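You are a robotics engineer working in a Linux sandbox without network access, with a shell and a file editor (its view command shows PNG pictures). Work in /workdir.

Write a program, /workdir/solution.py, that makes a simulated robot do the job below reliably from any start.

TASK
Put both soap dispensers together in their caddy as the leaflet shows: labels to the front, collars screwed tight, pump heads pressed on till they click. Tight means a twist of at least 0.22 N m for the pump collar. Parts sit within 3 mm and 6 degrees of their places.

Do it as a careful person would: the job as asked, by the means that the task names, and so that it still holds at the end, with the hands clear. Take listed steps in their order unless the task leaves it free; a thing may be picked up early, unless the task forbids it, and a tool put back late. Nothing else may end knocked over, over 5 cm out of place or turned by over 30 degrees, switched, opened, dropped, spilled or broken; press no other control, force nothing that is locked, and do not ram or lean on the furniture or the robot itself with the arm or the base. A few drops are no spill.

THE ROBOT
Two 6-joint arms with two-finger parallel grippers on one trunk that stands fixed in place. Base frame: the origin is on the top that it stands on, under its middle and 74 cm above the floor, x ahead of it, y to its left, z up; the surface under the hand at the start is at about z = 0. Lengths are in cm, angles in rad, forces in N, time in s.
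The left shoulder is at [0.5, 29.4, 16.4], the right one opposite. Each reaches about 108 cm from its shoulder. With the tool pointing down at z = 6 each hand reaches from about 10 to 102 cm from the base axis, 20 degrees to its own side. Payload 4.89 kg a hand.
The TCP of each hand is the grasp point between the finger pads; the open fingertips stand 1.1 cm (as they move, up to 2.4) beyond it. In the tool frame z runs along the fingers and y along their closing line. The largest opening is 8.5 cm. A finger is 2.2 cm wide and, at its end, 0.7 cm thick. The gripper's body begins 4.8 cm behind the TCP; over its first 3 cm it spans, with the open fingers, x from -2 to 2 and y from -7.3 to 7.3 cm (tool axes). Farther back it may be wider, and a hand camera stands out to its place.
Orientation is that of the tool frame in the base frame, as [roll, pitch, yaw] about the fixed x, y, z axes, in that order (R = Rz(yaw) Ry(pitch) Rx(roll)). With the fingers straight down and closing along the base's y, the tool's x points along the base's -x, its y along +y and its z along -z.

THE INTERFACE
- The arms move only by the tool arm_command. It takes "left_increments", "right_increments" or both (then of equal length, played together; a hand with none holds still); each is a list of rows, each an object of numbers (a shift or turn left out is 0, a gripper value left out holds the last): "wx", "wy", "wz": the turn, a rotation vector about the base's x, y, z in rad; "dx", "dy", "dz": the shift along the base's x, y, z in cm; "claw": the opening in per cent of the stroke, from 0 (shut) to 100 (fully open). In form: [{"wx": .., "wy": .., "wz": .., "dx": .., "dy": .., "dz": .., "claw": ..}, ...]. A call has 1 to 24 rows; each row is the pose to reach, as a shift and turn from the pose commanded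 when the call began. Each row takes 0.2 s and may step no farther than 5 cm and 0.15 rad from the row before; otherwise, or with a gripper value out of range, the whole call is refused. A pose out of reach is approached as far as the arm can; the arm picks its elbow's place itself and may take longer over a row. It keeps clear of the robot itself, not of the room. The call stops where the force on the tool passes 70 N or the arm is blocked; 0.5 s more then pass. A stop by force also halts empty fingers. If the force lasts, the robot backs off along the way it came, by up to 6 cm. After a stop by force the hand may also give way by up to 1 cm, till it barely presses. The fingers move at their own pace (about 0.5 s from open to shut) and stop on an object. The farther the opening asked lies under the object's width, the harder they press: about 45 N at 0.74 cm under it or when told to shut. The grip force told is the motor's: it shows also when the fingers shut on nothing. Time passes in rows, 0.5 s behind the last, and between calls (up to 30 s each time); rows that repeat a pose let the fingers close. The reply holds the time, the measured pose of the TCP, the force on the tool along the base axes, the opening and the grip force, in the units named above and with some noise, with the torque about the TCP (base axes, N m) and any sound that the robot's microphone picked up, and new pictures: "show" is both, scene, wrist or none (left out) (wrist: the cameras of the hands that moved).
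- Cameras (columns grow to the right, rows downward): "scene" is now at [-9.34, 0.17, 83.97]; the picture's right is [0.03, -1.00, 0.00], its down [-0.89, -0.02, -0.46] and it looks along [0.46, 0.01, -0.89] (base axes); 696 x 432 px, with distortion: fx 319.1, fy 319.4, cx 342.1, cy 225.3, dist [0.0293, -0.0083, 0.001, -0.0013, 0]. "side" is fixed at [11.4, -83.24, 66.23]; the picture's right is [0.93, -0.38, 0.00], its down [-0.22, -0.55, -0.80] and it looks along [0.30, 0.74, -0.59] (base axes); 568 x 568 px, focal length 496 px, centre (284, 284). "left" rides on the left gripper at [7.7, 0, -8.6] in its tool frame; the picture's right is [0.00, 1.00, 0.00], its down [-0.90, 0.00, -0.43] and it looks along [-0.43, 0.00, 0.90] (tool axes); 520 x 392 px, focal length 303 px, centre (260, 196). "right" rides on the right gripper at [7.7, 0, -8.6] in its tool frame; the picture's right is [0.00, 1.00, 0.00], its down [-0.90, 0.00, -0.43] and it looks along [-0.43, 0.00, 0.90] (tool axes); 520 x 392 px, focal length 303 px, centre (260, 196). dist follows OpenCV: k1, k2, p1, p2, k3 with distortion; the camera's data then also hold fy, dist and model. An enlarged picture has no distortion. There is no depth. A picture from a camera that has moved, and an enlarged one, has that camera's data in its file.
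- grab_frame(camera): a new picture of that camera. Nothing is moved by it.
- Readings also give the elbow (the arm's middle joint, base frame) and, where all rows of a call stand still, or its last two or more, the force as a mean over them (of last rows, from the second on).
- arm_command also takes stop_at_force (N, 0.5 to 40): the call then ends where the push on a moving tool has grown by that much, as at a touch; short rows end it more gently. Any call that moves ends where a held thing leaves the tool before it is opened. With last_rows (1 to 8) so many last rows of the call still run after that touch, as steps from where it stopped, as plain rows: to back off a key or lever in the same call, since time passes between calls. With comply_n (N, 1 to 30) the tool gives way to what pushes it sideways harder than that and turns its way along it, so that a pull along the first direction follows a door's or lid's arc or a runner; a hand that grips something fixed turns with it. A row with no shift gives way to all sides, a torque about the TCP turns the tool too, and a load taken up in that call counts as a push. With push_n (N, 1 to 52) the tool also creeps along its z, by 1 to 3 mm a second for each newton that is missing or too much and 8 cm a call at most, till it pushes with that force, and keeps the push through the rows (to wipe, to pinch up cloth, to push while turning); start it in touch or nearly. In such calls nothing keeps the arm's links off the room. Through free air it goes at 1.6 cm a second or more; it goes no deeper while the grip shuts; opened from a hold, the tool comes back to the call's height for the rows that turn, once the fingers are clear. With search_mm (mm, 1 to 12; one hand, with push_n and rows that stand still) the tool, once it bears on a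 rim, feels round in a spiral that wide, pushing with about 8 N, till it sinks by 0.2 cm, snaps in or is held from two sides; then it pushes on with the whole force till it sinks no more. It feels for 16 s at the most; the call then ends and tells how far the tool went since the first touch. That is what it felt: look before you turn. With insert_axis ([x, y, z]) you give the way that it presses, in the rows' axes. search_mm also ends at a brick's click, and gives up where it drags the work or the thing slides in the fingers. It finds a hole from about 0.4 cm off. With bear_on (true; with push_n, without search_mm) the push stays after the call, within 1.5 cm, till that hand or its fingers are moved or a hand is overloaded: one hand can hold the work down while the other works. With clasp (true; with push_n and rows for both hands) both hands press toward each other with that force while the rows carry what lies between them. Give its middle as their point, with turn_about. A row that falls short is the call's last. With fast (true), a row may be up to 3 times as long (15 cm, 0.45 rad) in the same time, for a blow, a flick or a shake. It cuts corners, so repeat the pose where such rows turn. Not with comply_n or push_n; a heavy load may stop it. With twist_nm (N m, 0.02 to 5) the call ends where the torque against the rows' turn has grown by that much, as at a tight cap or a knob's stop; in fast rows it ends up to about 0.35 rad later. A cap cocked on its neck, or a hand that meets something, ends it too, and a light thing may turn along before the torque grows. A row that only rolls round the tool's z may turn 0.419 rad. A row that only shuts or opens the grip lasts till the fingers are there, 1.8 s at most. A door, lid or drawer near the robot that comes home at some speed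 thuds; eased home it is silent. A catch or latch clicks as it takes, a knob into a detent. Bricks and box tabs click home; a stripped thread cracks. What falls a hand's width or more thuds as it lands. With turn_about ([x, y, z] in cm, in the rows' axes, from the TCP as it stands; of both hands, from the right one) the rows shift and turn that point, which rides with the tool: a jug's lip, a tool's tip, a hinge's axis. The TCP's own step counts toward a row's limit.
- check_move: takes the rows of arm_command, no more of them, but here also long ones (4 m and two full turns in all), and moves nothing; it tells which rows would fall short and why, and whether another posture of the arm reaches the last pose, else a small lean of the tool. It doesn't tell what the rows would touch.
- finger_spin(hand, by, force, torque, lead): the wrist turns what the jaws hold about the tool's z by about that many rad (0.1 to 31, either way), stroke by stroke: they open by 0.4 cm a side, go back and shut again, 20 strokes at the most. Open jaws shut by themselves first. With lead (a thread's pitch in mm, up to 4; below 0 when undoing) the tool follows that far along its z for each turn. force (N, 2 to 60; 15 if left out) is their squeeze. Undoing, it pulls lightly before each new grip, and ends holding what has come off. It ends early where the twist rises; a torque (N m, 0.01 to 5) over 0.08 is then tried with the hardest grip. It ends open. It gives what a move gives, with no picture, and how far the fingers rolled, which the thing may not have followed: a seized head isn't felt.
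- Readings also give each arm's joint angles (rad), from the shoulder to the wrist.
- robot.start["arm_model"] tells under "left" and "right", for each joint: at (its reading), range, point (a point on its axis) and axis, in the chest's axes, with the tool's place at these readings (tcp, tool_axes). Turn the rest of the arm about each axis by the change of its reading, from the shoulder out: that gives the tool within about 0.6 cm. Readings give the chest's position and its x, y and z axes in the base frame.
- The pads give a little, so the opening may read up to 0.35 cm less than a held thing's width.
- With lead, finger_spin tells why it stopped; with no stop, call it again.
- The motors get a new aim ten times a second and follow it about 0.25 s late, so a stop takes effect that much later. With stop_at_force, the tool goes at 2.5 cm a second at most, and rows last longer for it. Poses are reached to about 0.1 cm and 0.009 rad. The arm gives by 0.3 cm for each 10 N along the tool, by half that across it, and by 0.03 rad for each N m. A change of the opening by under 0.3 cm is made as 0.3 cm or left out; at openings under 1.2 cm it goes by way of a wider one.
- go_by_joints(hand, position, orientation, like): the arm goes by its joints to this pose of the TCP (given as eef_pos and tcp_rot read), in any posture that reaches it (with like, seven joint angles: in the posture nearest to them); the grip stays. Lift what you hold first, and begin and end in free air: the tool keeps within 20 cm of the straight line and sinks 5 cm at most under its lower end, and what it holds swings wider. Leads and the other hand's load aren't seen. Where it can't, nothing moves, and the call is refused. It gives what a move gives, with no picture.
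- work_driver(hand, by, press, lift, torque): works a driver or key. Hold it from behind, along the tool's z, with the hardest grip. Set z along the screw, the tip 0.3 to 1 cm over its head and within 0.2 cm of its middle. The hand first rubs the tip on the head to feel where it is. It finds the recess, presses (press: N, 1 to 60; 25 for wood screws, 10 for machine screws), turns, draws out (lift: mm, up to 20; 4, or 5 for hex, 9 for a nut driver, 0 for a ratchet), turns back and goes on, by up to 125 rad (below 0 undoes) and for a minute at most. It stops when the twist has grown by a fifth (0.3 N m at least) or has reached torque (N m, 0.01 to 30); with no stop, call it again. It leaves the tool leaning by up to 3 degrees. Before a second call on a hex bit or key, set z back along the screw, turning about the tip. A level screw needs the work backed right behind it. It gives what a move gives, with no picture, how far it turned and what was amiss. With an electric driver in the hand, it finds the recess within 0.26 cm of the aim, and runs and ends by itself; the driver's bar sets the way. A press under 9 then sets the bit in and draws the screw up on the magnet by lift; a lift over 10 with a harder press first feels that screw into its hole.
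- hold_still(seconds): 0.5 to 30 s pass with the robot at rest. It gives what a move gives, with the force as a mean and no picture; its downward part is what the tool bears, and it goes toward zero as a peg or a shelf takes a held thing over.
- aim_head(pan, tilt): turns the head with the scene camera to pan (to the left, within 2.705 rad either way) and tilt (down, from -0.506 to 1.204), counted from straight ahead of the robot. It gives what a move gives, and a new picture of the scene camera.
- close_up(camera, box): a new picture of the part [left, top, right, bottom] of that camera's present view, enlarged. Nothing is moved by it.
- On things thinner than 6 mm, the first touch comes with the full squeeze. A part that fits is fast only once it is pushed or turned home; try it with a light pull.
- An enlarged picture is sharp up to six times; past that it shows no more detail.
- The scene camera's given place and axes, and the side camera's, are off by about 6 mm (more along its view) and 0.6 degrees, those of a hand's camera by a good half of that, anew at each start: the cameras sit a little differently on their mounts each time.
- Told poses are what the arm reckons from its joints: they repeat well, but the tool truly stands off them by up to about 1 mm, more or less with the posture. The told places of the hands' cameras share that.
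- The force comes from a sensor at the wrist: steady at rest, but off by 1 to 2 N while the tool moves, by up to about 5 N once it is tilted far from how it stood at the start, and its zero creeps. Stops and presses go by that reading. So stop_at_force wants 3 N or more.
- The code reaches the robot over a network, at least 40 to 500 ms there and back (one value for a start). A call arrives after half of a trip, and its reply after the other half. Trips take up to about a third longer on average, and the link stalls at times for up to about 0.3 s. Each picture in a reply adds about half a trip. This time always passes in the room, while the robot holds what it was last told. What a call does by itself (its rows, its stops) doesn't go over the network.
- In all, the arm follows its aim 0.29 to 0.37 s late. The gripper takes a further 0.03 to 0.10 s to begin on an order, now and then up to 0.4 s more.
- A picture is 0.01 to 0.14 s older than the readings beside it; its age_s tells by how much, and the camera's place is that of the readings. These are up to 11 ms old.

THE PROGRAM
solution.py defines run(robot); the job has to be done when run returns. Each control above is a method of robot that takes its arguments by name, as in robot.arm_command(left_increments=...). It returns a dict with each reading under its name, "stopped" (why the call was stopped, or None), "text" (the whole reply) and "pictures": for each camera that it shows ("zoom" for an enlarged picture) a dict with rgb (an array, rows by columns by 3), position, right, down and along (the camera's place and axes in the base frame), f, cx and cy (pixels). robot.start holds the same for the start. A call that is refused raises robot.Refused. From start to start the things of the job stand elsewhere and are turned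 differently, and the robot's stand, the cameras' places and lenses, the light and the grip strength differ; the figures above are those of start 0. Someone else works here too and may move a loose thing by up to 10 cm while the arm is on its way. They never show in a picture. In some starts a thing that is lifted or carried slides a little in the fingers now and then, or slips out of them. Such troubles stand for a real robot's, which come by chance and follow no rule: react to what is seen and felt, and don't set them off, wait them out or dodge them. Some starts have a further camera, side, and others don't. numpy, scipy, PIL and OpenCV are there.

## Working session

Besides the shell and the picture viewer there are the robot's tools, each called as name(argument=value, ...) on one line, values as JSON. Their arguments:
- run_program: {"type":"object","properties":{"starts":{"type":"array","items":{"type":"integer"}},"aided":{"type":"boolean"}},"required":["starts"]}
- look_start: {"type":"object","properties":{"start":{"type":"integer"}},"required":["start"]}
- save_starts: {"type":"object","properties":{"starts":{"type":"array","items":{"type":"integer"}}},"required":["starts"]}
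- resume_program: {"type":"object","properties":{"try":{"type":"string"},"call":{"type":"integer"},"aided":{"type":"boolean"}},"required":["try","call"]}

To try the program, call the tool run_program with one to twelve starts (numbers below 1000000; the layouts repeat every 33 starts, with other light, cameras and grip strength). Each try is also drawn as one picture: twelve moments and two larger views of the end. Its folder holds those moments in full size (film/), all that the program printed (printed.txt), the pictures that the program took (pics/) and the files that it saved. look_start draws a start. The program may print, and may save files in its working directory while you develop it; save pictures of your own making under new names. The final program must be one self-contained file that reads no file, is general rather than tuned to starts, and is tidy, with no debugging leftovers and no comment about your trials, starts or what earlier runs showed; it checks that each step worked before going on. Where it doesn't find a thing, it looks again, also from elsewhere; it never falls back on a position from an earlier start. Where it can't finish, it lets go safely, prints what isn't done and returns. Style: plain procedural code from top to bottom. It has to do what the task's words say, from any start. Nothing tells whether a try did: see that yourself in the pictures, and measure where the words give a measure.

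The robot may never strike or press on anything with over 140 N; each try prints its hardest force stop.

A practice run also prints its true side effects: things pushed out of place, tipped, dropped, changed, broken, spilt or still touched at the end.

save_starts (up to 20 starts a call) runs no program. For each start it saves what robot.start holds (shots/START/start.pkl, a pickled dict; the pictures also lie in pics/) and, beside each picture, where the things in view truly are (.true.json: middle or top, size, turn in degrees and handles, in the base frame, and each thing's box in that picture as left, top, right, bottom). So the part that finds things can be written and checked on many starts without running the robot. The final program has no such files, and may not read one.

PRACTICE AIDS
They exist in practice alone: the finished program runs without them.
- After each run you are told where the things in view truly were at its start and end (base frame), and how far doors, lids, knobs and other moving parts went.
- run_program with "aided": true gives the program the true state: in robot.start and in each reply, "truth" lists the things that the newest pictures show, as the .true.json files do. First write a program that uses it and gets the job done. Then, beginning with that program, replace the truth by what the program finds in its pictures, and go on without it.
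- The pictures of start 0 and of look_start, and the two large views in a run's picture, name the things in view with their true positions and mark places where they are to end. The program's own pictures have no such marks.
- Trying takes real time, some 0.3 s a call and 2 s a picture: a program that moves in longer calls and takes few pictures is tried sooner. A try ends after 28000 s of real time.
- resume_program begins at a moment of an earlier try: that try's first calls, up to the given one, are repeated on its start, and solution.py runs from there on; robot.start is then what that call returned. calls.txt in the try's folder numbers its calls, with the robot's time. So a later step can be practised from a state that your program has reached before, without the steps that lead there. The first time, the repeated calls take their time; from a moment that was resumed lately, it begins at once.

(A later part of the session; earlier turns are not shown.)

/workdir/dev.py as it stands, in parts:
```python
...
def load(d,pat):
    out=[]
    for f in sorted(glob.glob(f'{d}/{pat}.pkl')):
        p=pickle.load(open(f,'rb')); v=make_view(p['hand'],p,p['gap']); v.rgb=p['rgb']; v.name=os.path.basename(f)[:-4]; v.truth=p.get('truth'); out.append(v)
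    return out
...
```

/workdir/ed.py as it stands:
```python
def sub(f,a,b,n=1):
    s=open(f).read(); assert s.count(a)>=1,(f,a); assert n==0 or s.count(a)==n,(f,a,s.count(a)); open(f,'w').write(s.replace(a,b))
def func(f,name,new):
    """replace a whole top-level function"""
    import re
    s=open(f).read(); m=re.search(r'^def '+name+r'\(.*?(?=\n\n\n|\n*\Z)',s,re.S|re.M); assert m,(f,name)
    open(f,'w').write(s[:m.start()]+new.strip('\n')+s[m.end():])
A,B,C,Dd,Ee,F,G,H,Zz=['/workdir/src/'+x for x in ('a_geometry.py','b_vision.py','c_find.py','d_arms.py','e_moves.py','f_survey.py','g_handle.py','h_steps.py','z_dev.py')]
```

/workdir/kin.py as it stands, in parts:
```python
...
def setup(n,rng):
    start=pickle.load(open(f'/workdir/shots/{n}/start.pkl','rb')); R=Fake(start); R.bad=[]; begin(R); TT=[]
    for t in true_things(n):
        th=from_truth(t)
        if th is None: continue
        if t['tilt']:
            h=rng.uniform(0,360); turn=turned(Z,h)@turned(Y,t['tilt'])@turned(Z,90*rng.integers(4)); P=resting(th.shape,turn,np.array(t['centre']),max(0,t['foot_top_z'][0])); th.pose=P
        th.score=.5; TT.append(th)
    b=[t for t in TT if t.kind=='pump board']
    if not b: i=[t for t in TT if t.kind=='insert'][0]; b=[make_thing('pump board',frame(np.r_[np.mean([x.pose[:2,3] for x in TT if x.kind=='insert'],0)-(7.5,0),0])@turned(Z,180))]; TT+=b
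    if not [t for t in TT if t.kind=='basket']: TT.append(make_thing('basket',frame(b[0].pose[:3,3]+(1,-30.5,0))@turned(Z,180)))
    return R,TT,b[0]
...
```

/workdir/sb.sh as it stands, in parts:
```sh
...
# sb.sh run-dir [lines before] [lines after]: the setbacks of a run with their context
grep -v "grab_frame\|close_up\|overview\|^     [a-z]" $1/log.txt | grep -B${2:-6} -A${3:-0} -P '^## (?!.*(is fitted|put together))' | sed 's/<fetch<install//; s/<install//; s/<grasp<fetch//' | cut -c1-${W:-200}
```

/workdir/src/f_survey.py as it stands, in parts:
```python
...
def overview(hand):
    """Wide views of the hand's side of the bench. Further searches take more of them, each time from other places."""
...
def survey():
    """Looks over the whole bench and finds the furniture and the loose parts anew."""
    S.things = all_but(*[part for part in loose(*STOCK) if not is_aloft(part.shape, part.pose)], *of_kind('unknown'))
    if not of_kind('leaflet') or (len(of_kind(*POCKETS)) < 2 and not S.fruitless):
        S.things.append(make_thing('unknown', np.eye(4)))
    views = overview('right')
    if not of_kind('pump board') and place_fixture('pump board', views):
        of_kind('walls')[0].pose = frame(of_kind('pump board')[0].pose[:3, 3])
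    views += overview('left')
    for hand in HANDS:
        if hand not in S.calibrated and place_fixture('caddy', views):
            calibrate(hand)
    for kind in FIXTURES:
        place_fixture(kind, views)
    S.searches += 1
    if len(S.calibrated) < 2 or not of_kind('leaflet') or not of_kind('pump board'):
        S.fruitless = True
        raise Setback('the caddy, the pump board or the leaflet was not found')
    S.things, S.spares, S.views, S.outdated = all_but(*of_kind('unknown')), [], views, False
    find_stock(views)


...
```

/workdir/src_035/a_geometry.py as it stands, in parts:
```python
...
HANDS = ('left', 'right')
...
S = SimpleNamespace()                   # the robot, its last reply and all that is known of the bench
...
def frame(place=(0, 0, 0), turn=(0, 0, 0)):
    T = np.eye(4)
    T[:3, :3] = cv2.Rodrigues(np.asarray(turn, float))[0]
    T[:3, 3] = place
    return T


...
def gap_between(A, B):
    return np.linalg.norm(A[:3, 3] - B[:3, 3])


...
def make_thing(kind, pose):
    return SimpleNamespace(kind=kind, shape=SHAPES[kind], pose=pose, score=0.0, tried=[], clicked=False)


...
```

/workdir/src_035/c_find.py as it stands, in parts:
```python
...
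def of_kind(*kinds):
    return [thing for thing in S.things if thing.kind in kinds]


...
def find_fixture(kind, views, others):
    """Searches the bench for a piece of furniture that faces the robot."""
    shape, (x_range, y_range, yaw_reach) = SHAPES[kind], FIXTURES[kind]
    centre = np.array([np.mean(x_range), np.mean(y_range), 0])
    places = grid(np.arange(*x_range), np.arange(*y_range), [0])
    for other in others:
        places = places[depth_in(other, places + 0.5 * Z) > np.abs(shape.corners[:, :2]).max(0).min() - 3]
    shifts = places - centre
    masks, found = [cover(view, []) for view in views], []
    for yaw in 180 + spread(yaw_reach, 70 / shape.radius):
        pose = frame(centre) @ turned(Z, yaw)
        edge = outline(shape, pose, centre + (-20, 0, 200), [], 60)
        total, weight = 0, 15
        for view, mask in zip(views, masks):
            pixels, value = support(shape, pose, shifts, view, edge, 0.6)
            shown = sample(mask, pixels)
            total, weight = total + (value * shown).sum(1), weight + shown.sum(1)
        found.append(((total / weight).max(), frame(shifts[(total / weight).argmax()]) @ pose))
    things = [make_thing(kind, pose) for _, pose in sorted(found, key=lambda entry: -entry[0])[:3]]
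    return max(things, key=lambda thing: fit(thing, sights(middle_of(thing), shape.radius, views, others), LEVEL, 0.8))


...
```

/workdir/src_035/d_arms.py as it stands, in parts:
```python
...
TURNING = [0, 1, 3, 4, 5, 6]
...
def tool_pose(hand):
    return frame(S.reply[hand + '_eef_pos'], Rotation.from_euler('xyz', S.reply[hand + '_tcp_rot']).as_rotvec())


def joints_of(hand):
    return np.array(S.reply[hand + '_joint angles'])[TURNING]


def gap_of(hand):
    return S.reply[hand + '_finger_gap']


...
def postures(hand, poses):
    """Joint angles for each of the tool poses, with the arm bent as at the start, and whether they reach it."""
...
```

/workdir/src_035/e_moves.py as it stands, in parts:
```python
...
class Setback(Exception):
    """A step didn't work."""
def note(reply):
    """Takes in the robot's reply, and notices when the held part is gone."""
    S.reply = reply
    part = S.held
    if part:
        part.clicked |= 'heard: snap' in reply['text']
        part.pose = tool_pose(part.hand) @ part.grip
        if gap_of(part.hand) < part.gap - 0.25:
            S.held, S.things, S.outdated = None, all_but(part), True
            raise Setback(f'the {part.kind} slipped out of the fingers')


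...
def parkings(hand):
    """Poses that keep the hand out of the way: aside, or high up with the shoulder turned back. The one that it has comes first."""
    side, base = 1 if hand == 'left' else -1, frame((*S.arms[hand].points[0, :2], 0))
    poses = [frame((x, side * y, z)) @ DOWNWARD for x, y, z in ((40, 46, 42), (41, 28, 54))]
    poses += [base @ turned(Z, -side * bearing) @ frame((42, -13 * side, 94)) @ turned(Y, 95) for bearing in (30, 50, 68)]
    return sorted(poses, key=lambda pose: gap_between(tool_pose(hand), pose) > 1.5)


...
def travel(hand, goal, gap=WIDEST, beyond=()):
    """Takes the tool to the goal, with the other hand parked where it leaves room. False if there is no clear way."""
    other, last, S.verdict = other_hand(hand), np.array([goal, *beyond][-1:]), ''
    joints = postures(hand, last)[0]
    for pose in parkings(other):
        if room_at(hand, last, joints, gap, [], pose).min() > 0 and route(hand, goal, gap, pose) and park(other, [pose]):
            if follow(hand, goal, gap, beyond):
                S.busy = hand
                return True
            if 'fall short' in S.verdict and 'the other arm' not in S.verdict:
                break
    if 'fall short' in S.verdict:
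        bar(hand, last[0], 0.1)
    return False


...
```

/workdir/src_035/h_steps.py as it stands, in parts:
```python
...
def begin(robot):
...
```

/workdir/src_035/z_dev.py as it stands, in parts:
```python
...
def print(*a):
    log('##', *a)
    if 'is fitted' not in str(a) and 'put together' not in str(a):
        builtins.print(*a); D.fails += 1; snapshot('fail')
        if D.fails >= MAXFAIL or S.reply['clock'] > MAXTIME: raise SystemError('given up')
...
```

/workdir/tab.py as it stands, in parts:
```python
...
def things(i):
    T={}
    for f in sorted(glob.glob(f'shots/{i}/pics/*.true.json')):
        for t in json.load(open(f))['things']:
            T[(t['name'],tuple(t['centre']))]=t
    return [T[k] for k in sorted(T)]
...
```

```bash
cd /workdir && awk '$1>=195 && $1<=300 || (f && !/^[0-9]/) {print; f=1} $1>300 && /^[0-9]/ {exit}' runs/036_start424/log.txt | grep -v "close_up\|grab_frame\|overview\|^     [a-z]" | sed 's/<fetch<install//; s/<install//; s/<grasp<fetch//' | cut -c1-190 | head -70; grep -h "left the tool" runs/0[23]*/log.txt | sed 's/.*gap/gap/' | cut -c1-120 | sort | uniq -c | sort -rn | head -30
```

```text
    home True [-0.05  0.02  0.01] seal 0.66 at[29.44  0.03 11.51] tilt0.0 yaw163 err[-0.16  0.03  0.01] truetilt0 dyaw79
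## 320 s: the seal is fitted (amber bottle)
===== install [('seal', 'green bottle')] call 195 cpu 91 real 732
197 323s L travel<reach_one<inspect<grasp n9  p[22.37 22.22 10.93] tilt37 yaw4 gap8.51 g0 F[ 1.7 -1.1  1. ]  
200 328s L travel<reach_one<inspect<grasp n20  p[27.2  23.7  14.74] tilt43 yaw-106 gap8.51 g0 F[ 1.8 -0.9  0.3]  
201 329s L travel<reach_one<inspect<grasp n1  p[27.2  23.72 11.07] tilt43 yaw-106 gap8.51 g0 F[ 1.2 -0.3  0.9]  
    recognise seal 0.32 at[23.07 29.18  0.83] tilt53.5 yaw101 err[-0.13 -0.    0.06] truetilt55 dyaw11
203 L CHECK travel<hover_over 15 left hand would fall short: row 13, 14, 15 (row 13: the arm would meet the robot's body; short by 2.8 cm and 0.0 rad; another post
204 L CHECK travel<hover_over 18 left hand would fall short: row 17, 18 (row 17: the arm would meet the robot's body; short by 7.6 cm and 0.0 rad; another posture 
206 341s L park<travel<hover_over<grasp n20  p[42.48  9.43 64.42] tilt37 yaw-57 gap8.51 g0 F[-0.4  0.8  1.1]  
207 344s L park<travel<hover_over<grasp n9  p[35.83  9.75 94.  ] tilt85 yaw-33 gap8.51 g0 F[ 0.  -0.1  1.9]  
209 349s R travel<hover_over n20  p[38.08 21.35 22.76] tilt19 yaw77 gap4.20 g0 F[ 0.4  0.3 -1.1]  
210 352s R travel<hover_over n7  p[24.1  33.07  8.63] tilt25 yaw105 gap4.20 g0 F[ 0.6  0.  -1.3]  
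    plan 2 right cost12.3 gap4.2 directFalse nearFalse p[23.33 30.65  3.23] z[-0.12 -0.41 -0.9 ] y[-0.96 -0.17  0.21]
    recognise seal 0.41 at[23.22 29.23  0.86] tilt55.2 yaw101 err[0.02 0.06 0.09] truetilt55 dyaw11
213 358s R travel<hover_over n2  p[24.28 33.38  8.56] tilt27 yaw104 gap4.20 g0 F[ 0.5  0.1 -1.2]  
    plan 2 right cost10.3 gap4.2 directFalse nearTrue p[23.5  30.77  3.22] z[-0.13 -0.44 -0.89] y[-0.97 -0.15  0.21]
214 361s R feel<grasp n14 {'stop_at_force': 8} p[23.51 30.76  3.28] tilt27 yaw104 gap4.20 g0 F[ 0.9  0.1 -1.2]  
215 363s R set_gap<take_hold n1  p[23.53 30.79  3.44] tilt27 yaw104 gap2.49 g17 F[0.9 2.5 1.1]  
216 364s R glide<rise<lift<fetch n1  p[23.55 30.76  4.28] tilt27 yaw104 gap2.44 g19 F[ 0.9  0.3 -1.8]  
217 365s R glide<lift n2  p[24.01 32.53  7.81] tilt27 yaw104 gap2.44 g18 F[ 0.7  0.4 -1.5]  
    grip [0.42 0.03 3.08] axis [-0.52  0.   -0.86] seal 0.39 at[23.68 30.81  5.24] tilt56.1 yaw102 err[ 0.08 -0.06  0.16] truetilt56 dyaw12
220 371s R travel<reach_one<set_down<fetch n15  p[18.03  1.76  6.2 ] tilt31 yaw90 gap2.29 g0 F[ 1.2 -0.3  1.5] STOP stopped in row 15 (right hand): the held thing left the tool heard: thud
## 371 s: the right arm was held up on its way
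221 372s R back_off n3  p[18.08 -1.37 11.33] tilt31 yaw90 gap2.29 g0 F[ 1.6 -0.6  1.1]  
    grip [0.43 0.04 3.08] axis [-0.52  0.   -0.86] seal -0.02 at[18.03 -0.16  8.46] tilt0.1 yaw81 err[-3.37 -7.66  8.46] truetilt0 dyaw46
224 377s R travel<reach_one<set_down<fetch n13  p[ 36.63 -10.     6.2 ] tilt31 yaw120 gap2.29 g0 F[ 1.1 -0.5  1.2]  
225 380s R feel<set_down n15 {'stop_at_force': 4} p[36.65 -9.99  2.77] tilt31 yaw120 gap2.29 g0 F[ 1.3 -0.9  1.4]  
226 382s R set_gap<let_go<set_down<fetch n1  p[36.65 -9.99  2.76] tilt31 yaw120 gap3.48 g0 F[ 1.2 -0.6  1.4]  
227 383s R glide<set_down n3  p[ 38.19 -12.59   7.91] tilt31 yaw120 gap3.48 g0 F[ 1.3 -0.9  0.7]  
    spare seal 0.15 at[ 39.7  -14.13   0.  ] tilt0.0 yaw-1 err[ 10.1  -14.13 -11.5 ] truetilt0 dyaw-85
    spare sleeve 0.14 at[ 41.61 -23.09  -0.  ] tilt0.0 yaw-1 err[ 2.01 -8.79 -0.  ] truetilt0 dyaw-168
    spare sleeve 0.14 at[ 41.66 -21.56  -0.  ] tilt0.0 yaw-0 err[ 2.06 -7.26 -0.  ] truetilt0 dyaw-167
    cpu 135 corr {'left': array([ 0.25, -0.71,  0.24,  0.02, -0.05, -0.03]), 'right': array([-0.17,  0.13, -0.7 ,  0.36,  0.06,  0.07])}
259 445s L travel<hover_over n17  p[21.4   7.59  8.71] tilt0 yaw-90 gap4.16 g0 F[-0.1 -0.4  0.1]  
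    plan 3 left cost0.8 gap4.2 directTrue nearFalse p[21.42  7.55  2.65] z[-0. -0. -1.] y[ 1.   -0.01 -0.  ]
    recognise seal 0.61 at[21.26  7.54  0.  ] tilt0.0 yaw-0 err[-0.14  0.04  0.  ] truetilt0 dyaw-35
262 447s L travel<hover_over n4  p[21.32  7.5   8.58] tilt0 yaw-106 gap4.16 g0 F[ 0.2 -0.3 -0.1]  
    plan 3 left cost-0.2 gap4.2 directTrue nearTrue p[21.26  7.54  2.65] z[-0. -0. -1.] y[ 0.96 -0.26 -0.  ]
263 451s L feel<grasp n13 {'stop_at_force': 8} p[21.23  7.53  2.64] tilt0 yaw-105 gap4.16 g0 F[-0.5  0.3  0.1]  
264 452s L set_gap<take_hold n1  p[21.23  7.52  2.63] tilt0 yaw-105 gap2.73 g20 F[-0.3  0.2  0.3]  
265 453s L glide<rise<lift<fetch n1  p[21.22  7.53  3.6 ] tilt0 yaw-105 gap2.73 g19 F[-0.3  0.5 -0.9]  
266 454s L glide<lift n2  p[21.19  7.59  7.59] tilt0 yaw-105 gap2.73 g19 F[ 0.2  0.  -0.6]  
268 457s L travel<reach_one<put_on n10  p[28.85 -9.38 21.76] tilt0 yaw-107 gap2.73 g19 F[-1.   0.3 -0.7]  
    grip [0.07 0.01 2.62] axis [-0. -0. -1.] seal 0.25 at[28.89 -9.32 19.14] tilt0.2 yaw-2 err[-0.02  0.08  0.04] truetilt0 dyaw-36
    caddy [-0.13  0.07] caddy 0.41 at[28.18 -4.3  -0.  ] tilt0.0 yaw162 err[-0.12  0.1  -0.  ] truetilt0 dyaw-1
    seat True [0.41, 0.41] caddy 0.28 at[28.18 -4.3  -0.  ] tilt0.0 yaw162 err[-0.12  0.1  -0.  ] truetilt0 dyaw-1 green bottle 0.41 at[26.73 -8.66  0.8 ] tilt0.0 yaw162 err[-0.07  0.04 -0.0
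272 459s L glide<put_on n2  p[26.74 -8.74 17.42] tilt0 yaw-108 gap2.73 g20 F[ 0.  -0.1  0.5]  
273 460s L glide<put_on n1  p[26.71 -8.74 15.45] tilt0 yaw-107 gap2.73 g19 F[-0.4  0.2  0.3]  
274 463s L feel<put_on n10 {'stop_at_force': 5} p[26.73 -8.73 14.33] tilt0 yaw-107 gap2.73 g20 F[ 2.  -0.5  4.3]  
    caddy [0.02 0.01] caddy 0.47 at[28.2  -4.29  0.  ] tilt0.0 yaw162 err[-0.1   0.11  0.  ] truetilt0 dyaw-1
276 465s L set_gap<let_go n1  p[26.73 -8.73 14.32] tilt0 yaw-107 gap3.96 g0 F[-0.3 -0.2  0.5]  
277 466s L glide<rise n3  p[26.62 -8.71 20.11] tilt0 yaw-107 gap3.96 g0 F[-0.3  0.  -0.3]  
    home True [ 0.01 -0.05  0.01] seal 0.64 at[26.74 -8.72 11.51] tilt0.0 yaw163 err[-0.06 -0.02  0.01] truetilt0 dyaw129
## 466 s: the seal is fitted (green bottle)
===== install [('insert', 'amber bottle')] call 278 cpu 139 real 967
280 471s L park<travel<hover_over<grasp n18  p[40.06 45.95 42.05] tilt0 yaw-0 gap8.51 g0 F[-0.2  0.1 -0.9]  
282 474s R travel<hover_over n9  p[ 37.28 -25.26  20.45] tilt0 yaw35 gap2.11 g0 F[ 1.  -0.4  0.1]  
    plan 4 right cost-0.3 gap2.2 directTrue nearFalse p[ 37.34 -25.25  14.41] z[ 0.  0. -1.] y[-0.58  0.81 -0.  ]
284 476s R travel<reach_one<inspect<grasp n6  p[ 30.9  -25.28  29.65] tilt0 yaw-0 gap8.51 g0 F[ 0.7 -0.2 -0.2]  
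287 480s R travel<reach_one<inspect<grasp n15  p[ 45.79 -26.8   29.  ] tilt25 yaw95 gap8.47 g0 F[ 0.4 -0.3 -1.4]  
    recognise insert 0.37 at[ 37.35 -25.21   1.4 ] tilt0.0 yaw159 err[0.05 0.09 0.  ] truetilt0 dyaw-17
290 483s R travel<hover_over n5  p[ 37.33 -25.16  20.44] tilt0 yaw84 gap2.20 g0 F[ 0.9 -0.4  0.1]  
    plan 4 right cost-1.0 gap2.2 directTrue nearFalse p[ 37.35 -25.21  14.41] z[ 0. -0. -1.] y[-0.99  0.1  -0.  ]
291 487s R feel<grasp n13 {'stop_at_force': 8} p[ 37.39 -25.22  14.4 ] tilt0 yaw84 gap2.20 g0 F[ 0.7 -0.6  0.2]  
292 488s R set_gap<take_hold n1  p[ 37.39 -25.22  14.39] tilt0 yaw84 gap0.77 g39 F[ 0.8 -0.4  0. ]  
293 490s R glide<rise<lift<fetch n6  p[ 37.38 -25.25  27.37] tilt0 yaw84 gap0.77 g39 F[ 0.5  0.  -0.7]  
294 491s R glide<lift n2  p[ 37.36 -25.22  31.35] tilt0 yaw84 gap0.77 g40 F[ 0.8  0.1 -0.2]  
296 494s R travel<reach_one<put_on n9  p[31.34  0.92 32.33] tilt0 yaw118 gap0.77 g40 F[ 1.2 -0.7  0. ]  
    grip [ 0.06  0.04 12.99] axis [-0.  0. -1.] insert 0.35 at[31.23  0.87 19.34] tilt0.2 yaw-168 err[-0.04 -0.02  0.04] truetilt0 dyaw-18
      1 gap4.44 g0 F[ 1.3 -0.2  0.1] STOP stopped in row 2 (left hand): the held thing left the tool 
      1 gap4.44 g0 F[ 0.  -0.2 -0.2] STOP stopped in row 7 (left hand): the held thing left the tool heard: thud
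      1 gap4.39 g0 F[ 0.2 -0.2 -0.6] STOP stopped in row 1 (right hand): the held thing left the tool 
      1 gap2.29 g0 F[ 1.2 -0.3  1.5] STOP stopped in row 15 (right hand): the held thing left the tool heard: thud
      1 gap2.27 g0 F[-0.1 -0.7 -0.6] STOP stopped in row 2 (right hand): the held thing left the tool 
      1 gap2.25 g0 F[-0.9  1.6  0.3] STOP stopped in row 10 (right hand): the held thing left the tool heard: thud
      1 gap2.16 g0 F[ 0.  -0.3 -0.5] STOP stopped in row 1 (right hand): the held thing left the tool 
      1 gap2.12 g0 F[ 0.5 -0.5  0.7] STOP stopped in row 2 (right hand): the held thing left the tool 
      1 gap2.05 g0 F[0.7 2.4 0. ] STOP stopped in row 2 (right hand): the held thing left the tool 
      1 gap0.00 g32 F[-0.1  0.3  0.3] STOP stopped in row 6 (right hand): the held thing left the tool 
```

```bash
cd /workdir && python - <<'E'
import pickle,glob,numpy as np
for d in sorted(glob.glob('shots/*'),key=lambda s:int(s.split('/')[1])):
    s=pickle.load(open(d+'/start.pkl','rb')); n=int(d.split('/')[1])
    if n%33 in (0,1,2,3,4,5,11): print(n,n%33,s['left_eef_pos'],s['right_eef_pos'])
E
```

```text
0 0 [55.85, 5.49, 30.53] [61.16, -43.61, 27.13]
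1 1 [56.47, 19.92, 28.53] [62.07, -24.96, 31.64]
2 2 [65.12, 27.0, 30.95] [61.86, -37.25, 30.15]
3 3 [56.72, 25.83, 35.93] [52.15, -20.63, 31.37]
4 4 [55.78, 5.15, 29.6] [50.88, -31.33, 28.9]
5 5 [49.86, 25.78, 27.33] [53.57, -16.46, 36.74]
11 11 [46.76, 44.35, 33.8] [47.48, 0.34, 26.08]
33 0 [55.39, 8.78, 35.76] [55.37, -38.71, 28.65]
34 1 [52.79, 18.76, 31.82] [59.96, -20.85, 26.36]
35 2 [52.98, 18.57, 31.02] [62.68, -35.94, 26.39]
36 3 [61.45, 39.16, 33.04] [57.26, -19.31, 29.8]
37 4 [54.79, 11.95, 30.22] [57.28, -32.62, 30.96]
38 5 [60.54, 41.68, 36.21] [57.62, -17.49, 28.48]
```

```bash
cd /workdir && python - <<'E'
import sys; sys.path.insert(0,'/workdir')
from ed import *
sub(Ee,"        if gap_of(part.hand) < part.gap - 0.25:\n","        if gap_of(part.hand) < part.gap - 0.25 or reply[part.hand + '_grip_force'] < 2:\n")
sub(Ee,'''    """Takes the tool to the goal, with the other hand parked where it leaves room. False if there is no clear way."""''',
'''    """Takes the tool to the goal, with the other hand parked where it leaves room, or failing that left where it is.
    False if there is no clear way."""''')
sub(Ee,"    for pose in parkings(other):\n","    for pose in (*parkings(other), tool_pose(other)):\n")
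sub(C,"        total, weight = 0, 15\n","        total, weight = np.zeros(len(shifts)), 15\n")
sub(F,'''    if len(S.calibrated) < 2 or not of_kind('leaflet') or not of_kind('pump board'):
        S.fruitless = True
        raise Setback('the caddy, the pump board or the leaflet was not found')''','''    if not views or len(S.calibrated) < 2 or not of_kind('leaflet') or not of_kind('pump board'):
        S.fruitless = True
        raise Setback('the caddy, the pump board or the leaflet was not seen')''')
E
cat > t_first.py <<'E'
import sys; sys.path.insert(0,'/workdir')
from dev import *
rng=np.random.default_rng(int(sys.argv[1]))
class Fake:
    Refused=KeyError
    def __init__(s,start): s.start=start; s.rows=0
    def check_move(s,**k): return {'text':'ok'}
def put(hand,T):
    S.reply[hand+'_eef_pos']=T[:3,3].tolist(); S.reply[hand+'_tcp_rot']=Rotation.from_matrix(T[:3,:3]).as_euler('xyz').tolist()
    j=np.zeros(7); j[TURNING]=postures(hand,T[None])[0][0]; S.reply[hand+'_joint angles']=j.tolist()
def play(hand,poses,gap=None,**o): put(hand,poses[-1]); return True
def look(hand,*a): return hand
for n in range(int(sys.argv[1]),33,2):
    start=pickle.load(open(f'shots/{n}/start.pkl','rb')); out=[]
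    for k in range(4):
        begin(Fake(start)); S.reply=dict(start); S.things.append(make_thing('unknown',np.eye(4)))
        while True:
            for h in HANDS: S.reply[h+'_eef_pos']=start[h+'_eef_pos']; put(h,frame(rng.uniform(-1,1,3)*(9,9,5))@tool_pose(h))
            if gap_between(tool_pose('left'),tool_pose('right'))>25 and min(tool_pose(h)[2,3] for h in HANDS)>24: break
        p=[tool_pose(h)[:3,3].round().astype(int).tolist() for h in HANDS]
        r=len(overview('right')),len(overview('left'))
        out.append('ok' if r[0]>=3 and r[1]>=4 else f'{r}{p}')
    print(n,*out,flush=True)
E
(OPENBLAS_NUM_THREADS=1 timeout 550 python t_first.py 0 > /tmp/f0 2>&1 &  OPENBLAS_NUM_THREADS=1 timeout 550 python t_first.py 1 > /tmp/f1 2>&1; wait); cat /tmp/f0 /tmp/f1
```

```text
Traceback (most recent call last):
  File "/workdir/t_first.py", line 21, in <module>
    r=len(overview('right')),len(overview('left'))
          ~~~~~~~~^^^^^^^^^
  File "/workdir/src/f_survey.py", line 28, in overview
    if np.isfinite(effort(hand, pose, WIDEST, all_but(S.held))[0]) and travel(hand, pose):
                                                                       ~~~~~~^^^^^^^^^^^^
  File "/workdir/src/e_moves.py", line 104, in travel
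    if room_at(hand, last, joints, gap, [], pose).min() > 0 and route(hand, goal, gap, pose) and park(other, [pose]):
                                                                                                 ~~~~^^^^^^^^^^^^^^^
  File "/workdir/src/e_moves.py", line 95, in park
    return any(gap_between(tool_pose(hand), pose) < 1.5 or follow(hand, pose, WIDEST) for pose in poses)
  File "/workdir/src/e_moves.py", line 95, in <genexpr>
    return any(gap_between(tool_pose(hand), pose) < 1.5 or follow(hand, pose, WIDEST) for pose in poses)
                                                           ~~~~~~^^^^^^^^^^^^^^^^^^^^
  File "/workdir/src/e_moves.py", line 80, in follow
    if not play(hand, poses, claw) or gap_between(tool_pose(hand), goal) > 1:
           ~~~~^^^^^^^^^^^^^^^^^^^
  File "/workdir/src/e_moves.py", line 42, in play
    note(S.robot.arm_command(**rows_to(hand, poses[first:first + 20], gap), **options))
         ^^^^^^^^^^^^^^^^^^^
AttributeError: 'Fake' object has no attribute 'arm_command'
Traceback (most recent call last):
  File "/workdir/t_first.py", line 21, in <module>
    r=len(overview('right')),len(overview('left'))
          ~~~~~~~~^^^^^^^^^
  File "/workdir/src/f_survey.py", line 28, in overview
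    if np.isfinite(effort(hand, pose, WIDEST, all_but(S.held))[0]) and travel(hand, pose):
                                                                       ~~~~~~^^^^^^^^^^^^
  File "/workdir/src/e_moves.py", line 104, in travel
    if room_at(hand, last, joints, gap, [], pose).min() > 0 and route(hand, goal, gap, pose) and park(other, [pose]):
                                                                                                 ~~~~^^^^^^^^^^^^^^^
  File "/workdir/src/e_moves.py", line 95, in park
    return any(gap_between(tool_pose(hand), pose) < 1.5 or follow(hand, pose, WIDEST) for pose in poses)
  File "/workdir/src/e_moves.py", line 95, in <genexpr>
    return any(gap_between(tool_pose(hand), pose) < 1.5 or follow(hand, pose, WIDEST) for pose in poses)
                                                           ~~~~~~^^^^^^^^^^^^^^^^^^^^
  File "/workdir/src/e_moves.py", line 80, in follow
    if not play(hand, poses, claw) or gap_between(tool_pose(hand), goal) > 1:
           ~~~~^^^^^^^^^^^^^^^^^^^
  File "/workdir/src/e_moves.py", line 42, in play
    note(S.robot.arm_command(**rows_to(hand, poses[first:first + 20], gap), **options))
         ^^^^^^^^^^^^^^^^^^^
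AttributeError: 'Fake' object has no attribute 'arm_command'
```

```bash
cd /workdir && sed -i "s/^for n in range(int(sys.argv\[1\]),33,2):/import dev; dev.play=play; dev.look=look\n&/" t_first.py && (OPENBLAS_NUM_THREADS=1 timeout 550 python t_first.py 0 > /tmp/f0 2>&1 &  OPENBLAS_NUM_THREADS=1 timeout 550 python t_first.py 1 > /tmp/f1 2>&1; wait); cat /tmp/f0 /tmp/f1
```

```text
0 ok ok ok ok
2 ok ok ok ok
4 ok ok ok ok
6 ok ok ok ok
8 ok ok ok ok
10 ok ok ok ok
12 ok ok ok ok
14 ok ok ok ok
16 ok ok ok ok
18 ok ok ok ok
20 ok ok ok ok
22 ok ok ok ok
24 ok ok ok ok
26 ok ok ok ok
28 ok ok ok ok
30 ok ok ok ok
32 ok ok ok ok
1 ok ok ok ok
3 ok ok ok ok
5 ok ok ok ok
7 ok ok ok ok
9 ok ok ok ok
11 ok ok ok ok
13 ok ok ok ok
15 ok ok ok ok
17 ok ok ok ok
19 ok ok ok ok
21 ok ok ok ok
23 ok ok ok ok
25 ok ok ok ok
27 ok ok ok ok
29 ok ok ok ok
31 ok ok ok ok
```

```bash
cd /workdir && awk 'length>120 {print FILENAME":"FNR":"length": "$0}' src/[a-y]_*.py | sed 's#src/\(.\)_[a-z]*.py#\1#'
```

```text
a:135:124: def make_shape(solids, lines=(), plain=(), bore=0, bend=25, tint=NEUTRAL, tint_aloft=NEUTRAL, spacing=0.15, faint_below=-1):
a:136:125:     """lines: (closed path, normal of its face). plain: solids whose edges aren't looked for. bore: radius of a hole along z.
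a:137:125:     tint: weights of log brightness, log red/green and log green/blue that tell the thing from wood; of several, any will do.
a:138:130:     tint_aloft: the same for a thing in the hand or on a bottle. faint_below: edges under this height hardly show against wood."""
a:148:124:     side_a, side_b = (np.c_[normals, -(normals * samples[:, :3]).sum(1)] for normals in (samples[:, 6:9], samples[:, 9:12]))
a:153:133:     return SimpleNamespace(solids=solids, planes=[planes_of(points) for points in solids], corners=corners, middle=middle, core=core,
a:164:137: BOTTLE = [np.vstack([lathe((0, 0.8, 2.68, 2.68), (9.18, 0.8, 2.68, 2.68), (9.39, 0.7, 2.51, 2.51), sides=16), ring(9.6, 1.4, sides=16)]),
a:170:131:     'caddy': make_shape([], [(oblong(CADDY_TOP, 4.4, 9), Z)] + [(oblong(CADDY_TOP, 2.78, 2.78, y=y), Z) for y in POCKETS.values()],
a:173:123:     'pump board': make_shape([grid((-11, 11), (-11, 11), (0, BOARD_TOP)), grid((-8.95, -6.05), (-7.1, 7.1), (10.6, 11.4))],
a:175:125:     'leaflet': make_shape([[(x - back, y, z) for x, z in ((9.65, 0), (-3.8, 26.5)) for y in (-21, 21) for back in (0, 0.4)]],
a:176:139:                           plain=[[(x, y, z) for x, z in ((9.2, 0), (-9.65, 0), (-4.2, 26.2)) for y in (-21, 21)]], tint=GREY, spacing=1.5),
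a:193:133:     'mast': make_shape([], plain=[grid((-11, 9), (-5.3, 5.3), (0, 13)), np.r_[ring(10, 3, sides=8), ring(80, 3, sides=8) - 12.5 * X],
a:196:124:                                    [(x, y, z) for x, z in ((17, 74), (17, 150), (40, 150), (40, 62)) for y in (-99, 130)]]),
a:208:131:     """The fingers and the palm in the tool frame, as far as the hand camera can see them. A narrow gap is too dark to see into."""
a:212:127:               np.array([(x, *p) for x in (-1.8, 1.8) for p in ((y + 0.2, tip - 3.6), (y + 3.1, tip - 4.2), (7, -8), (1, -8))])]
a:213:124:     return make_shape([], plain=finger + [points * (1, -1, 1) for points in finger] + [grid((-2, 2), (-3, 3), (-10, -4.8))])
a:270:123:     With them their directions, outward normals (0 off the silhouette), the length per point and the share that is seen."""
a:281:131:     hidden, inner = self_screened(np.r_[points, points + 0.15 * outward - ray * 2 * shape.radius], local_eye, shape).reshape(2, -1)
a:284:128:     return SimpleNamespace(point=points[free], tangent=shape.tangent[seen][free], outward=outward[free], length=run[-1] / count,
b:18:126:                            size=np.array(smooth.shape[1::-1]), colour=np.dstack([(r + g + b) / 3, r - g, g - b]), edges=edges,
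b:94:128:     """For each shift of the pose and each point of the edge: its pixel, and how well edges and colour bear it out (up to 1)."""
b:143:132:     edges = [(view, outline(thing.shape, thing.pose, eye_pose(view)[:3, 3], screens, 130, faint=True)) for view, screens in seen_in]
b:148:130:     """For each edge point: the point, the gradient of its pixel offset by its place, the offset to the nearest edge, a weight."""
b:167:141:     offsets = steps[1:-1][best[1]] + ((after - before) / (2 * np.maximum(2 * at - before - after, 1e-9))).clip(-1, 1) * (steps[1] - steps[0])
b:194:132:     and for a head's nozzle to either side. Moves the thing if it shows clearly better there, and better by the toll for each cm."""
b:211:141:     best = np.argmax(sum(rate(caddy.shape, caddy.pose, shifts - offsets @ eye_pose(sight[0])[:3, :3].T, [sight], 0.15) for sight in seen_in))
c:9:130: FIXTURES = {'caddy': ((18, 48), (-25, 35), 50), 'pump board': ((22, 48), (-42, 12), 20), 'bottle board': ((22, 48), (10, 56), 25),
c:47:131:     """The pose with that turn and its lowest point on the ground. Its core is over the place, or in line with it as it is seen."""
c:51:126:     ray, offset = sum([unit(eye_pose(view)[:3, 3] - place) for view, _ in seen_in], 0.01 * Z), place - apply(pose, shape.core)
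c:82:142:     size, heights = (2.0, (2.7, 5.7)) if kind in POCKETS else (min(0.45 * shape.radius, 0.8), np.add((0.3, 1.3), 0.5 * min(shape.core[2], 2)))
c:124:125:     furniture = [other for other in of_kind(*FIXTURES, 'arm base', 'mast') if (other.kind, ground) != ('caddy', CADDY_FLOOR)]
c:129:131:     """Fits the thing freely. A pose close to that in which it rests on the ground is the likelier, most of all if it lies flat."""
c:141:130:     grounds = (RACK_PLACES[0][2], 2.3) if is_hanging else grounds_near(middle, 0.4 if is_flat else 0.4 + 0.4 * thing.shape.radius)
c:182:128:     """What may be parts of that kind, the clearest first. Tipped poses are tried where upright ones don't make up the count."""
c:188:125:     found = [identify(kind, place, views, TILTS[kind][:None if kind in POCKETS else 1], reach, S.things) for place in places]
c:196:131:     """For the bottle's front, left, back and right: above 0 where the label shows, below 0 where the side is seen bare, else 0."""
d:37:124:     points, axes = apply(chest, np.array(model['point'])[TURNING]), unit(np.array(model['axis'])[TURNING] @ chest[:3, :3].T)
d:49:128:     return SimpleNamespace(at=np.array(model['at'])[TURNING], limits=limits, points=points, axes=axes, twists=twists, tool=tool,
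d:50:133:                            corner=corner, balls=np.vstack(parts), link=np.repeat(range(5), [len(part) for part in parts]), barred=[])
d:92:127:     forearm, upper, span = (np.cross(lift, v) for v in (wrist - elbow, shoulder - elbow, carried_by(motion, wrist) - shoulder))
d:94:130:     turns[1] = turn_toward(lift, carried_by(joint_turn(arm, 2, turns[2]), wrist) - shoulder, carried_by(motion, wrist) - shoulder)
d:95:129:     turns[3] = turn_toward(pitch, yaw, (joint_turn(arm, 2, -turns[2]) @ joint_turn(arm, 1, -turns[1]) @ motion)[:, :3, :3] @ yaw)
d:110:129:     palm = [beads((x, -2.2, -5.5), (x, 2.2, -5.5), 0.8)[::2] for x in (-1.3, 0, 1.3)] + [beads((0, -2.2, -8), (0, 2.2, -8), 2.5)]
d:140:133:             room[near] = np.minimum(room[near], np.where(distance[near] > 0, np.maximum(depth, distance[near]), depth) - radii[near])
d:160:121:     centres = np.hstack([carried_by(link_poses(arm, joints)[:, arm.link], arm.balls), carried_by(poses[:, None], balls)])
d:165:131:     """For each tool pose: the room of each ball of that arm from the rest of the robot, then from the things and the bench top."""
d:167:132:     outer = np.minimum(room_among([thing for thing in things if thing.kind != 'arm base'], centres, radii), centres[..., 2] - radii)
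d:171:129:         inner[:, far] = np.minimum(inner[:, far], room_between(centres[:, far], radii[far] + SHY, centres[:, near], radii[near]))
d:174:125:         other_centres, other_radii, _ = body_of(other, other_pose[None], postures(other, other_pose[None])[0], gap_of(other))
e:73:135:     """Takes the tool to the goal and the empty fingers to the gap. False if there is no clear way there and on to the poses beyond."""
e:87:132:     """Poses that keep the hand out of the way: aside, or high up with the shoulder turned back. The one that it has comes first."""
e:90:122:     poses += [base @ turned(Z, -side * bearing) @ frame((42, -13 * side, 94)) @ turned(Y, 95) for bearing in (30, 50, 68)]
e:104:121:         if room_at(hand, last, joints, gap, [], pose).min() > 0 and route(hand, goal, gap, pose) and park(other, [pose]):
e:118:123:     costs = np.array([effort(hand, poses, WIDEST, all_but(S.held)) + 0.5 * (hand != S.busy) for hand in hands]) + penalties
e:120:133:         if np.isfinite(costs[which, index]) and travel(hands[which], poses[index], beyond=() if beyond is None else [beyond[index]]):
f:6:129: LOOKOUTS = {'left': [((38, 4), (36, 6)), ((31, 15), (25, 30)), ((45, 24), (34, 44)), ((46, 29), (48, 48)), ((47, 30), (56, 29))],
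f:9:124:                     'right': [((26, -14), (14, -16)), ((20, -6), (42, -6)), ((22, -24), (42, -26)), ((47, -36), (58, -36))]}
f:70:135:         for y, z, yaw in ((0, 32, 0), (-9 if hand == 'right' or above[1, 3] > 6 else 9, 26, 0), (0, 22, 0), (0, 22, 90), (0, 22, -90)):
f:82:121:     """Takes a find for true, unless all of its kind are known or another part lies there; then it is kept as a spare."""
f:83:123:     is_wanted = len(of_kind(part.kind)) < STOCK[part.kind] and room_among(of_kind(*STOCK), core_of(part)[None], 0)[0] > 0.2
f:88:139:     """Finds the parts that aren't known. Doubtful finds come last, lest they hide others; one counts less where it proved false before."""
f:94:122:             part.score -= 0.05 * sum(other.kind == kind and gap_between(other.pose, part.pose) < 2 for other in S.refuted)
f:134:135:         best = max(loose(kind), key=lambda part: part.score - 0.2 * len(part.tried) + (gap_between(part.pose, near) < 4), default=None)
g:6:134:     """width: between the pads. at: the frame on the part at whose origin they pinch it. bite: how far the fingertips reach past that.
g:7:124:     squeeze: how far under the width they are told to close. spins: the angles about that frame's z at which it can be held.
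g:9:124:     return SimpleNamespace(width=width, at=at, bite=bite, squeeze=squeeze, spins=spins, lean=lean, round=spins is ALL_ROUND)
g:23:127:               'insert': [holding(1.5, frame(8.2 * Z), 0.5, 0.7, ALL_ROUND), holding(0.53, frame(5 * Z), 0.4, 0.53, ALL_ROUND)],
g:24:139:               'head': [holding(2.6, frame(1.6 * Z), 0.5, 1.0, [side + spin for side in (90, 270) for spin in (-50, -40, -30, 30, 40, 50)]),
g:36:129:         rival = identify(part.kind, core_of(part), views, TILTS[part.kind], reach, all_but(part), lowest if lowest > 5 else None)
g:39:136:     is_racked = part.kind == 'insert' and tilt_of(guess.pose) < 10 and any(gap_between(guess.pose, pose) < 0.7 for pose in rack_poses())
g:49:125:     """Turns the bottle's frame so that its front is the side most likely to bear the label. True if that side is certain."""
g:59:134:     return np.minimum(room_between(lines, 0.5, centres[:, link < 4], radii[link < 4]), room_among(all_but(part), lines, 0)).min(1) < 0
g:70:123:                  + min([angle_between(way, eye_pose(view)[:3, 3] - middle) for view in views] + [45]) / 10 for way in ways]
g:71:136:         poses = np.array([camera_at('left', middle + (20 + 2 * radius) * way, middle, down) for way in ways for down in (X, Y, -Y, -X)])
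g:72:128:         hand, _ = reach_one(HANDS, poses, penalties=[8 * is_blocked(hand, poses, part) - np.repeat(gains, 4) for hand in HANDS])
g:82:127:     """Tool poses that hold the part, each with its lean from the part's axis and how far the pads are off their best place."""
g:90:131:             shifts = [(frame(-lower * Z) @ nominal @ frame(-back * Z), lower / 3 + 2 * back) for lower in lowers for back in backs]
g:92:124:             asides = (0, -0.45, 0.45, -0.88, 0.88) if lean else (0, -0.55, 0.55) if part.kind in ('seal', 'sleeve') else [0]
g:94:126:             shifts = [(nominal @ frame((aside, 0, -back)), np.hypot(aside, 1.5 * back)) for aside in asides for back in backs]
g:101:128:     """Ways to take the part by that hold at those leans from its axis. Along its axis alone, they have to suit its seat too."""
g:110:130:         crowded = 2 * (1.2 - tool_room(frame(Z) @ tools, gap, others)).clip(0) + 6 * (0.3 - tool_room(tools, gap, others)).clip(0)
g:118:128:             total = cost + (effort(hand, tools, gap, others) + effort(hand, hovers, gap, S.things)) / 2 + 0.5 * (hand != S.busy)
g:121:129:                 onward += effort(hand, seat @ inverse(part.pose) @ tools, hold.width + 1.5, all_but(part, *of_kind('caddy'))) / 2
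g:124:121:                                       direct=np.isfinite(onward[i]), at_hand=is_near(tool_pose(hand), hovers[i], 3, 0.4))
g:130:128:     """Takes a hand over the part for the best grip that it can get to. Choices of hold and leans that give none are struck off.
g:135:130:             if len(tried) < 20 and not any(plan.hand == other.hand and is_near(plan.tool, other.tool, 9, 0.4) for other in tried):
g:156:123:     choices = [(HOLDS[part.kind], [0])] + [(hold, ANY_LEAN) for hold in (HOLDS[part.kind], *MAKESHIFTS.get(part.kind, []))]
g:237:130:         poses = [resting(part.shape, turned(Z, heading) @ leaning, spot, 0) for (_, spot), heading in places] @ inverse(part.grip)
g:244:126:             cost += np.min([effort(hand, regrips @ turned(Z, spin), WIDEST, others) for spin in (0, 180)], axis=0).clip(0, 30)
g:250:129:     """Tool poses that hang the held insert into the hole of the rack that is farthest from the other insert, and their costs."""
g:251:135:     hole = max(rack_poses(), key=lambda pose: sum(gap_between(pose, other.pose) for other in of_kind('insert') if other is not insert))
g:260:124:     (goals, costs), height = (rack_places(part), 12.5) if part.kind == 'insert' and part.direct else (bench_places(part), 3)
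h:55:124:     """Measures where the caddy and the part that takes the next one stand. False if the caddy doesn't show where it was."""
h:91:129:         _, index = reach_one([hand], hovers, penalties=np.repeat(costs, 2), beyond=np.repeat(frame(seat.rest * Z) @ goals, 2, 0))
h:101:127:         if feel(hand, above, bottom, 5, 0.3 if step == 'insert' else 0.15) and not is_blind and sight_caddy(hand).score < 0.06:
h:144:121:     """Pushes the held head onto the stem till it clicks, and sets its nozzle to the front. False if it doesn't go on."""
h:159:130:     """Looks at the part that was just let go, from further sides if need be, and tells whether it sits where and as it should."""
h:161:125:     aim, size = (apply(seat, 12 * Z), 9) if step == 'insert' else (apply(seat, part.shape.middle), 2 * part.shape.radius + 3)
h:164:133:             fronts = [seat @ turned(Z, bearing) @ frame((8, 0, 22 - seat[2, 3])) @ turned(Z, 180) @ DOWNWARD for bearing in bearings]
h:169:129:         refit(found, seen_in, (0.7, 0.7, higher), (0.2, 0.2, 0.01 + higher / 7, *[0.002 if step == 'insert' else 0.03] * 2, 0.1))
h:173:132:         askew = np.degrees(np.linalg.norm(turn_of(part.pose @ inverse(seat)))) if step in ('bottle', 'head') else tilt_of(part.pose)
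h:182:121:     """Gets the step's part into a hand, upright. True if the hand has taken it on the stem, where it was left before."""
h:188:134:         if SEATS[step].guide == 'insert' and np.hypot(*(part.pose - seat_of(step, pocket))[:2, 3]) < 0.5 and excess(part, step) < 0.5:
h:197:131:     """The steps still to do, in the leaflet's order. The bottle in hand goes first; one that gives trouble waits for the other."""
h:198:128:     pockets = sorted(S.stacks, key=lambda pocket: -1 if S.held and S.held.kind == pocket else S.attempts['bottle', pocket] // 3)
```

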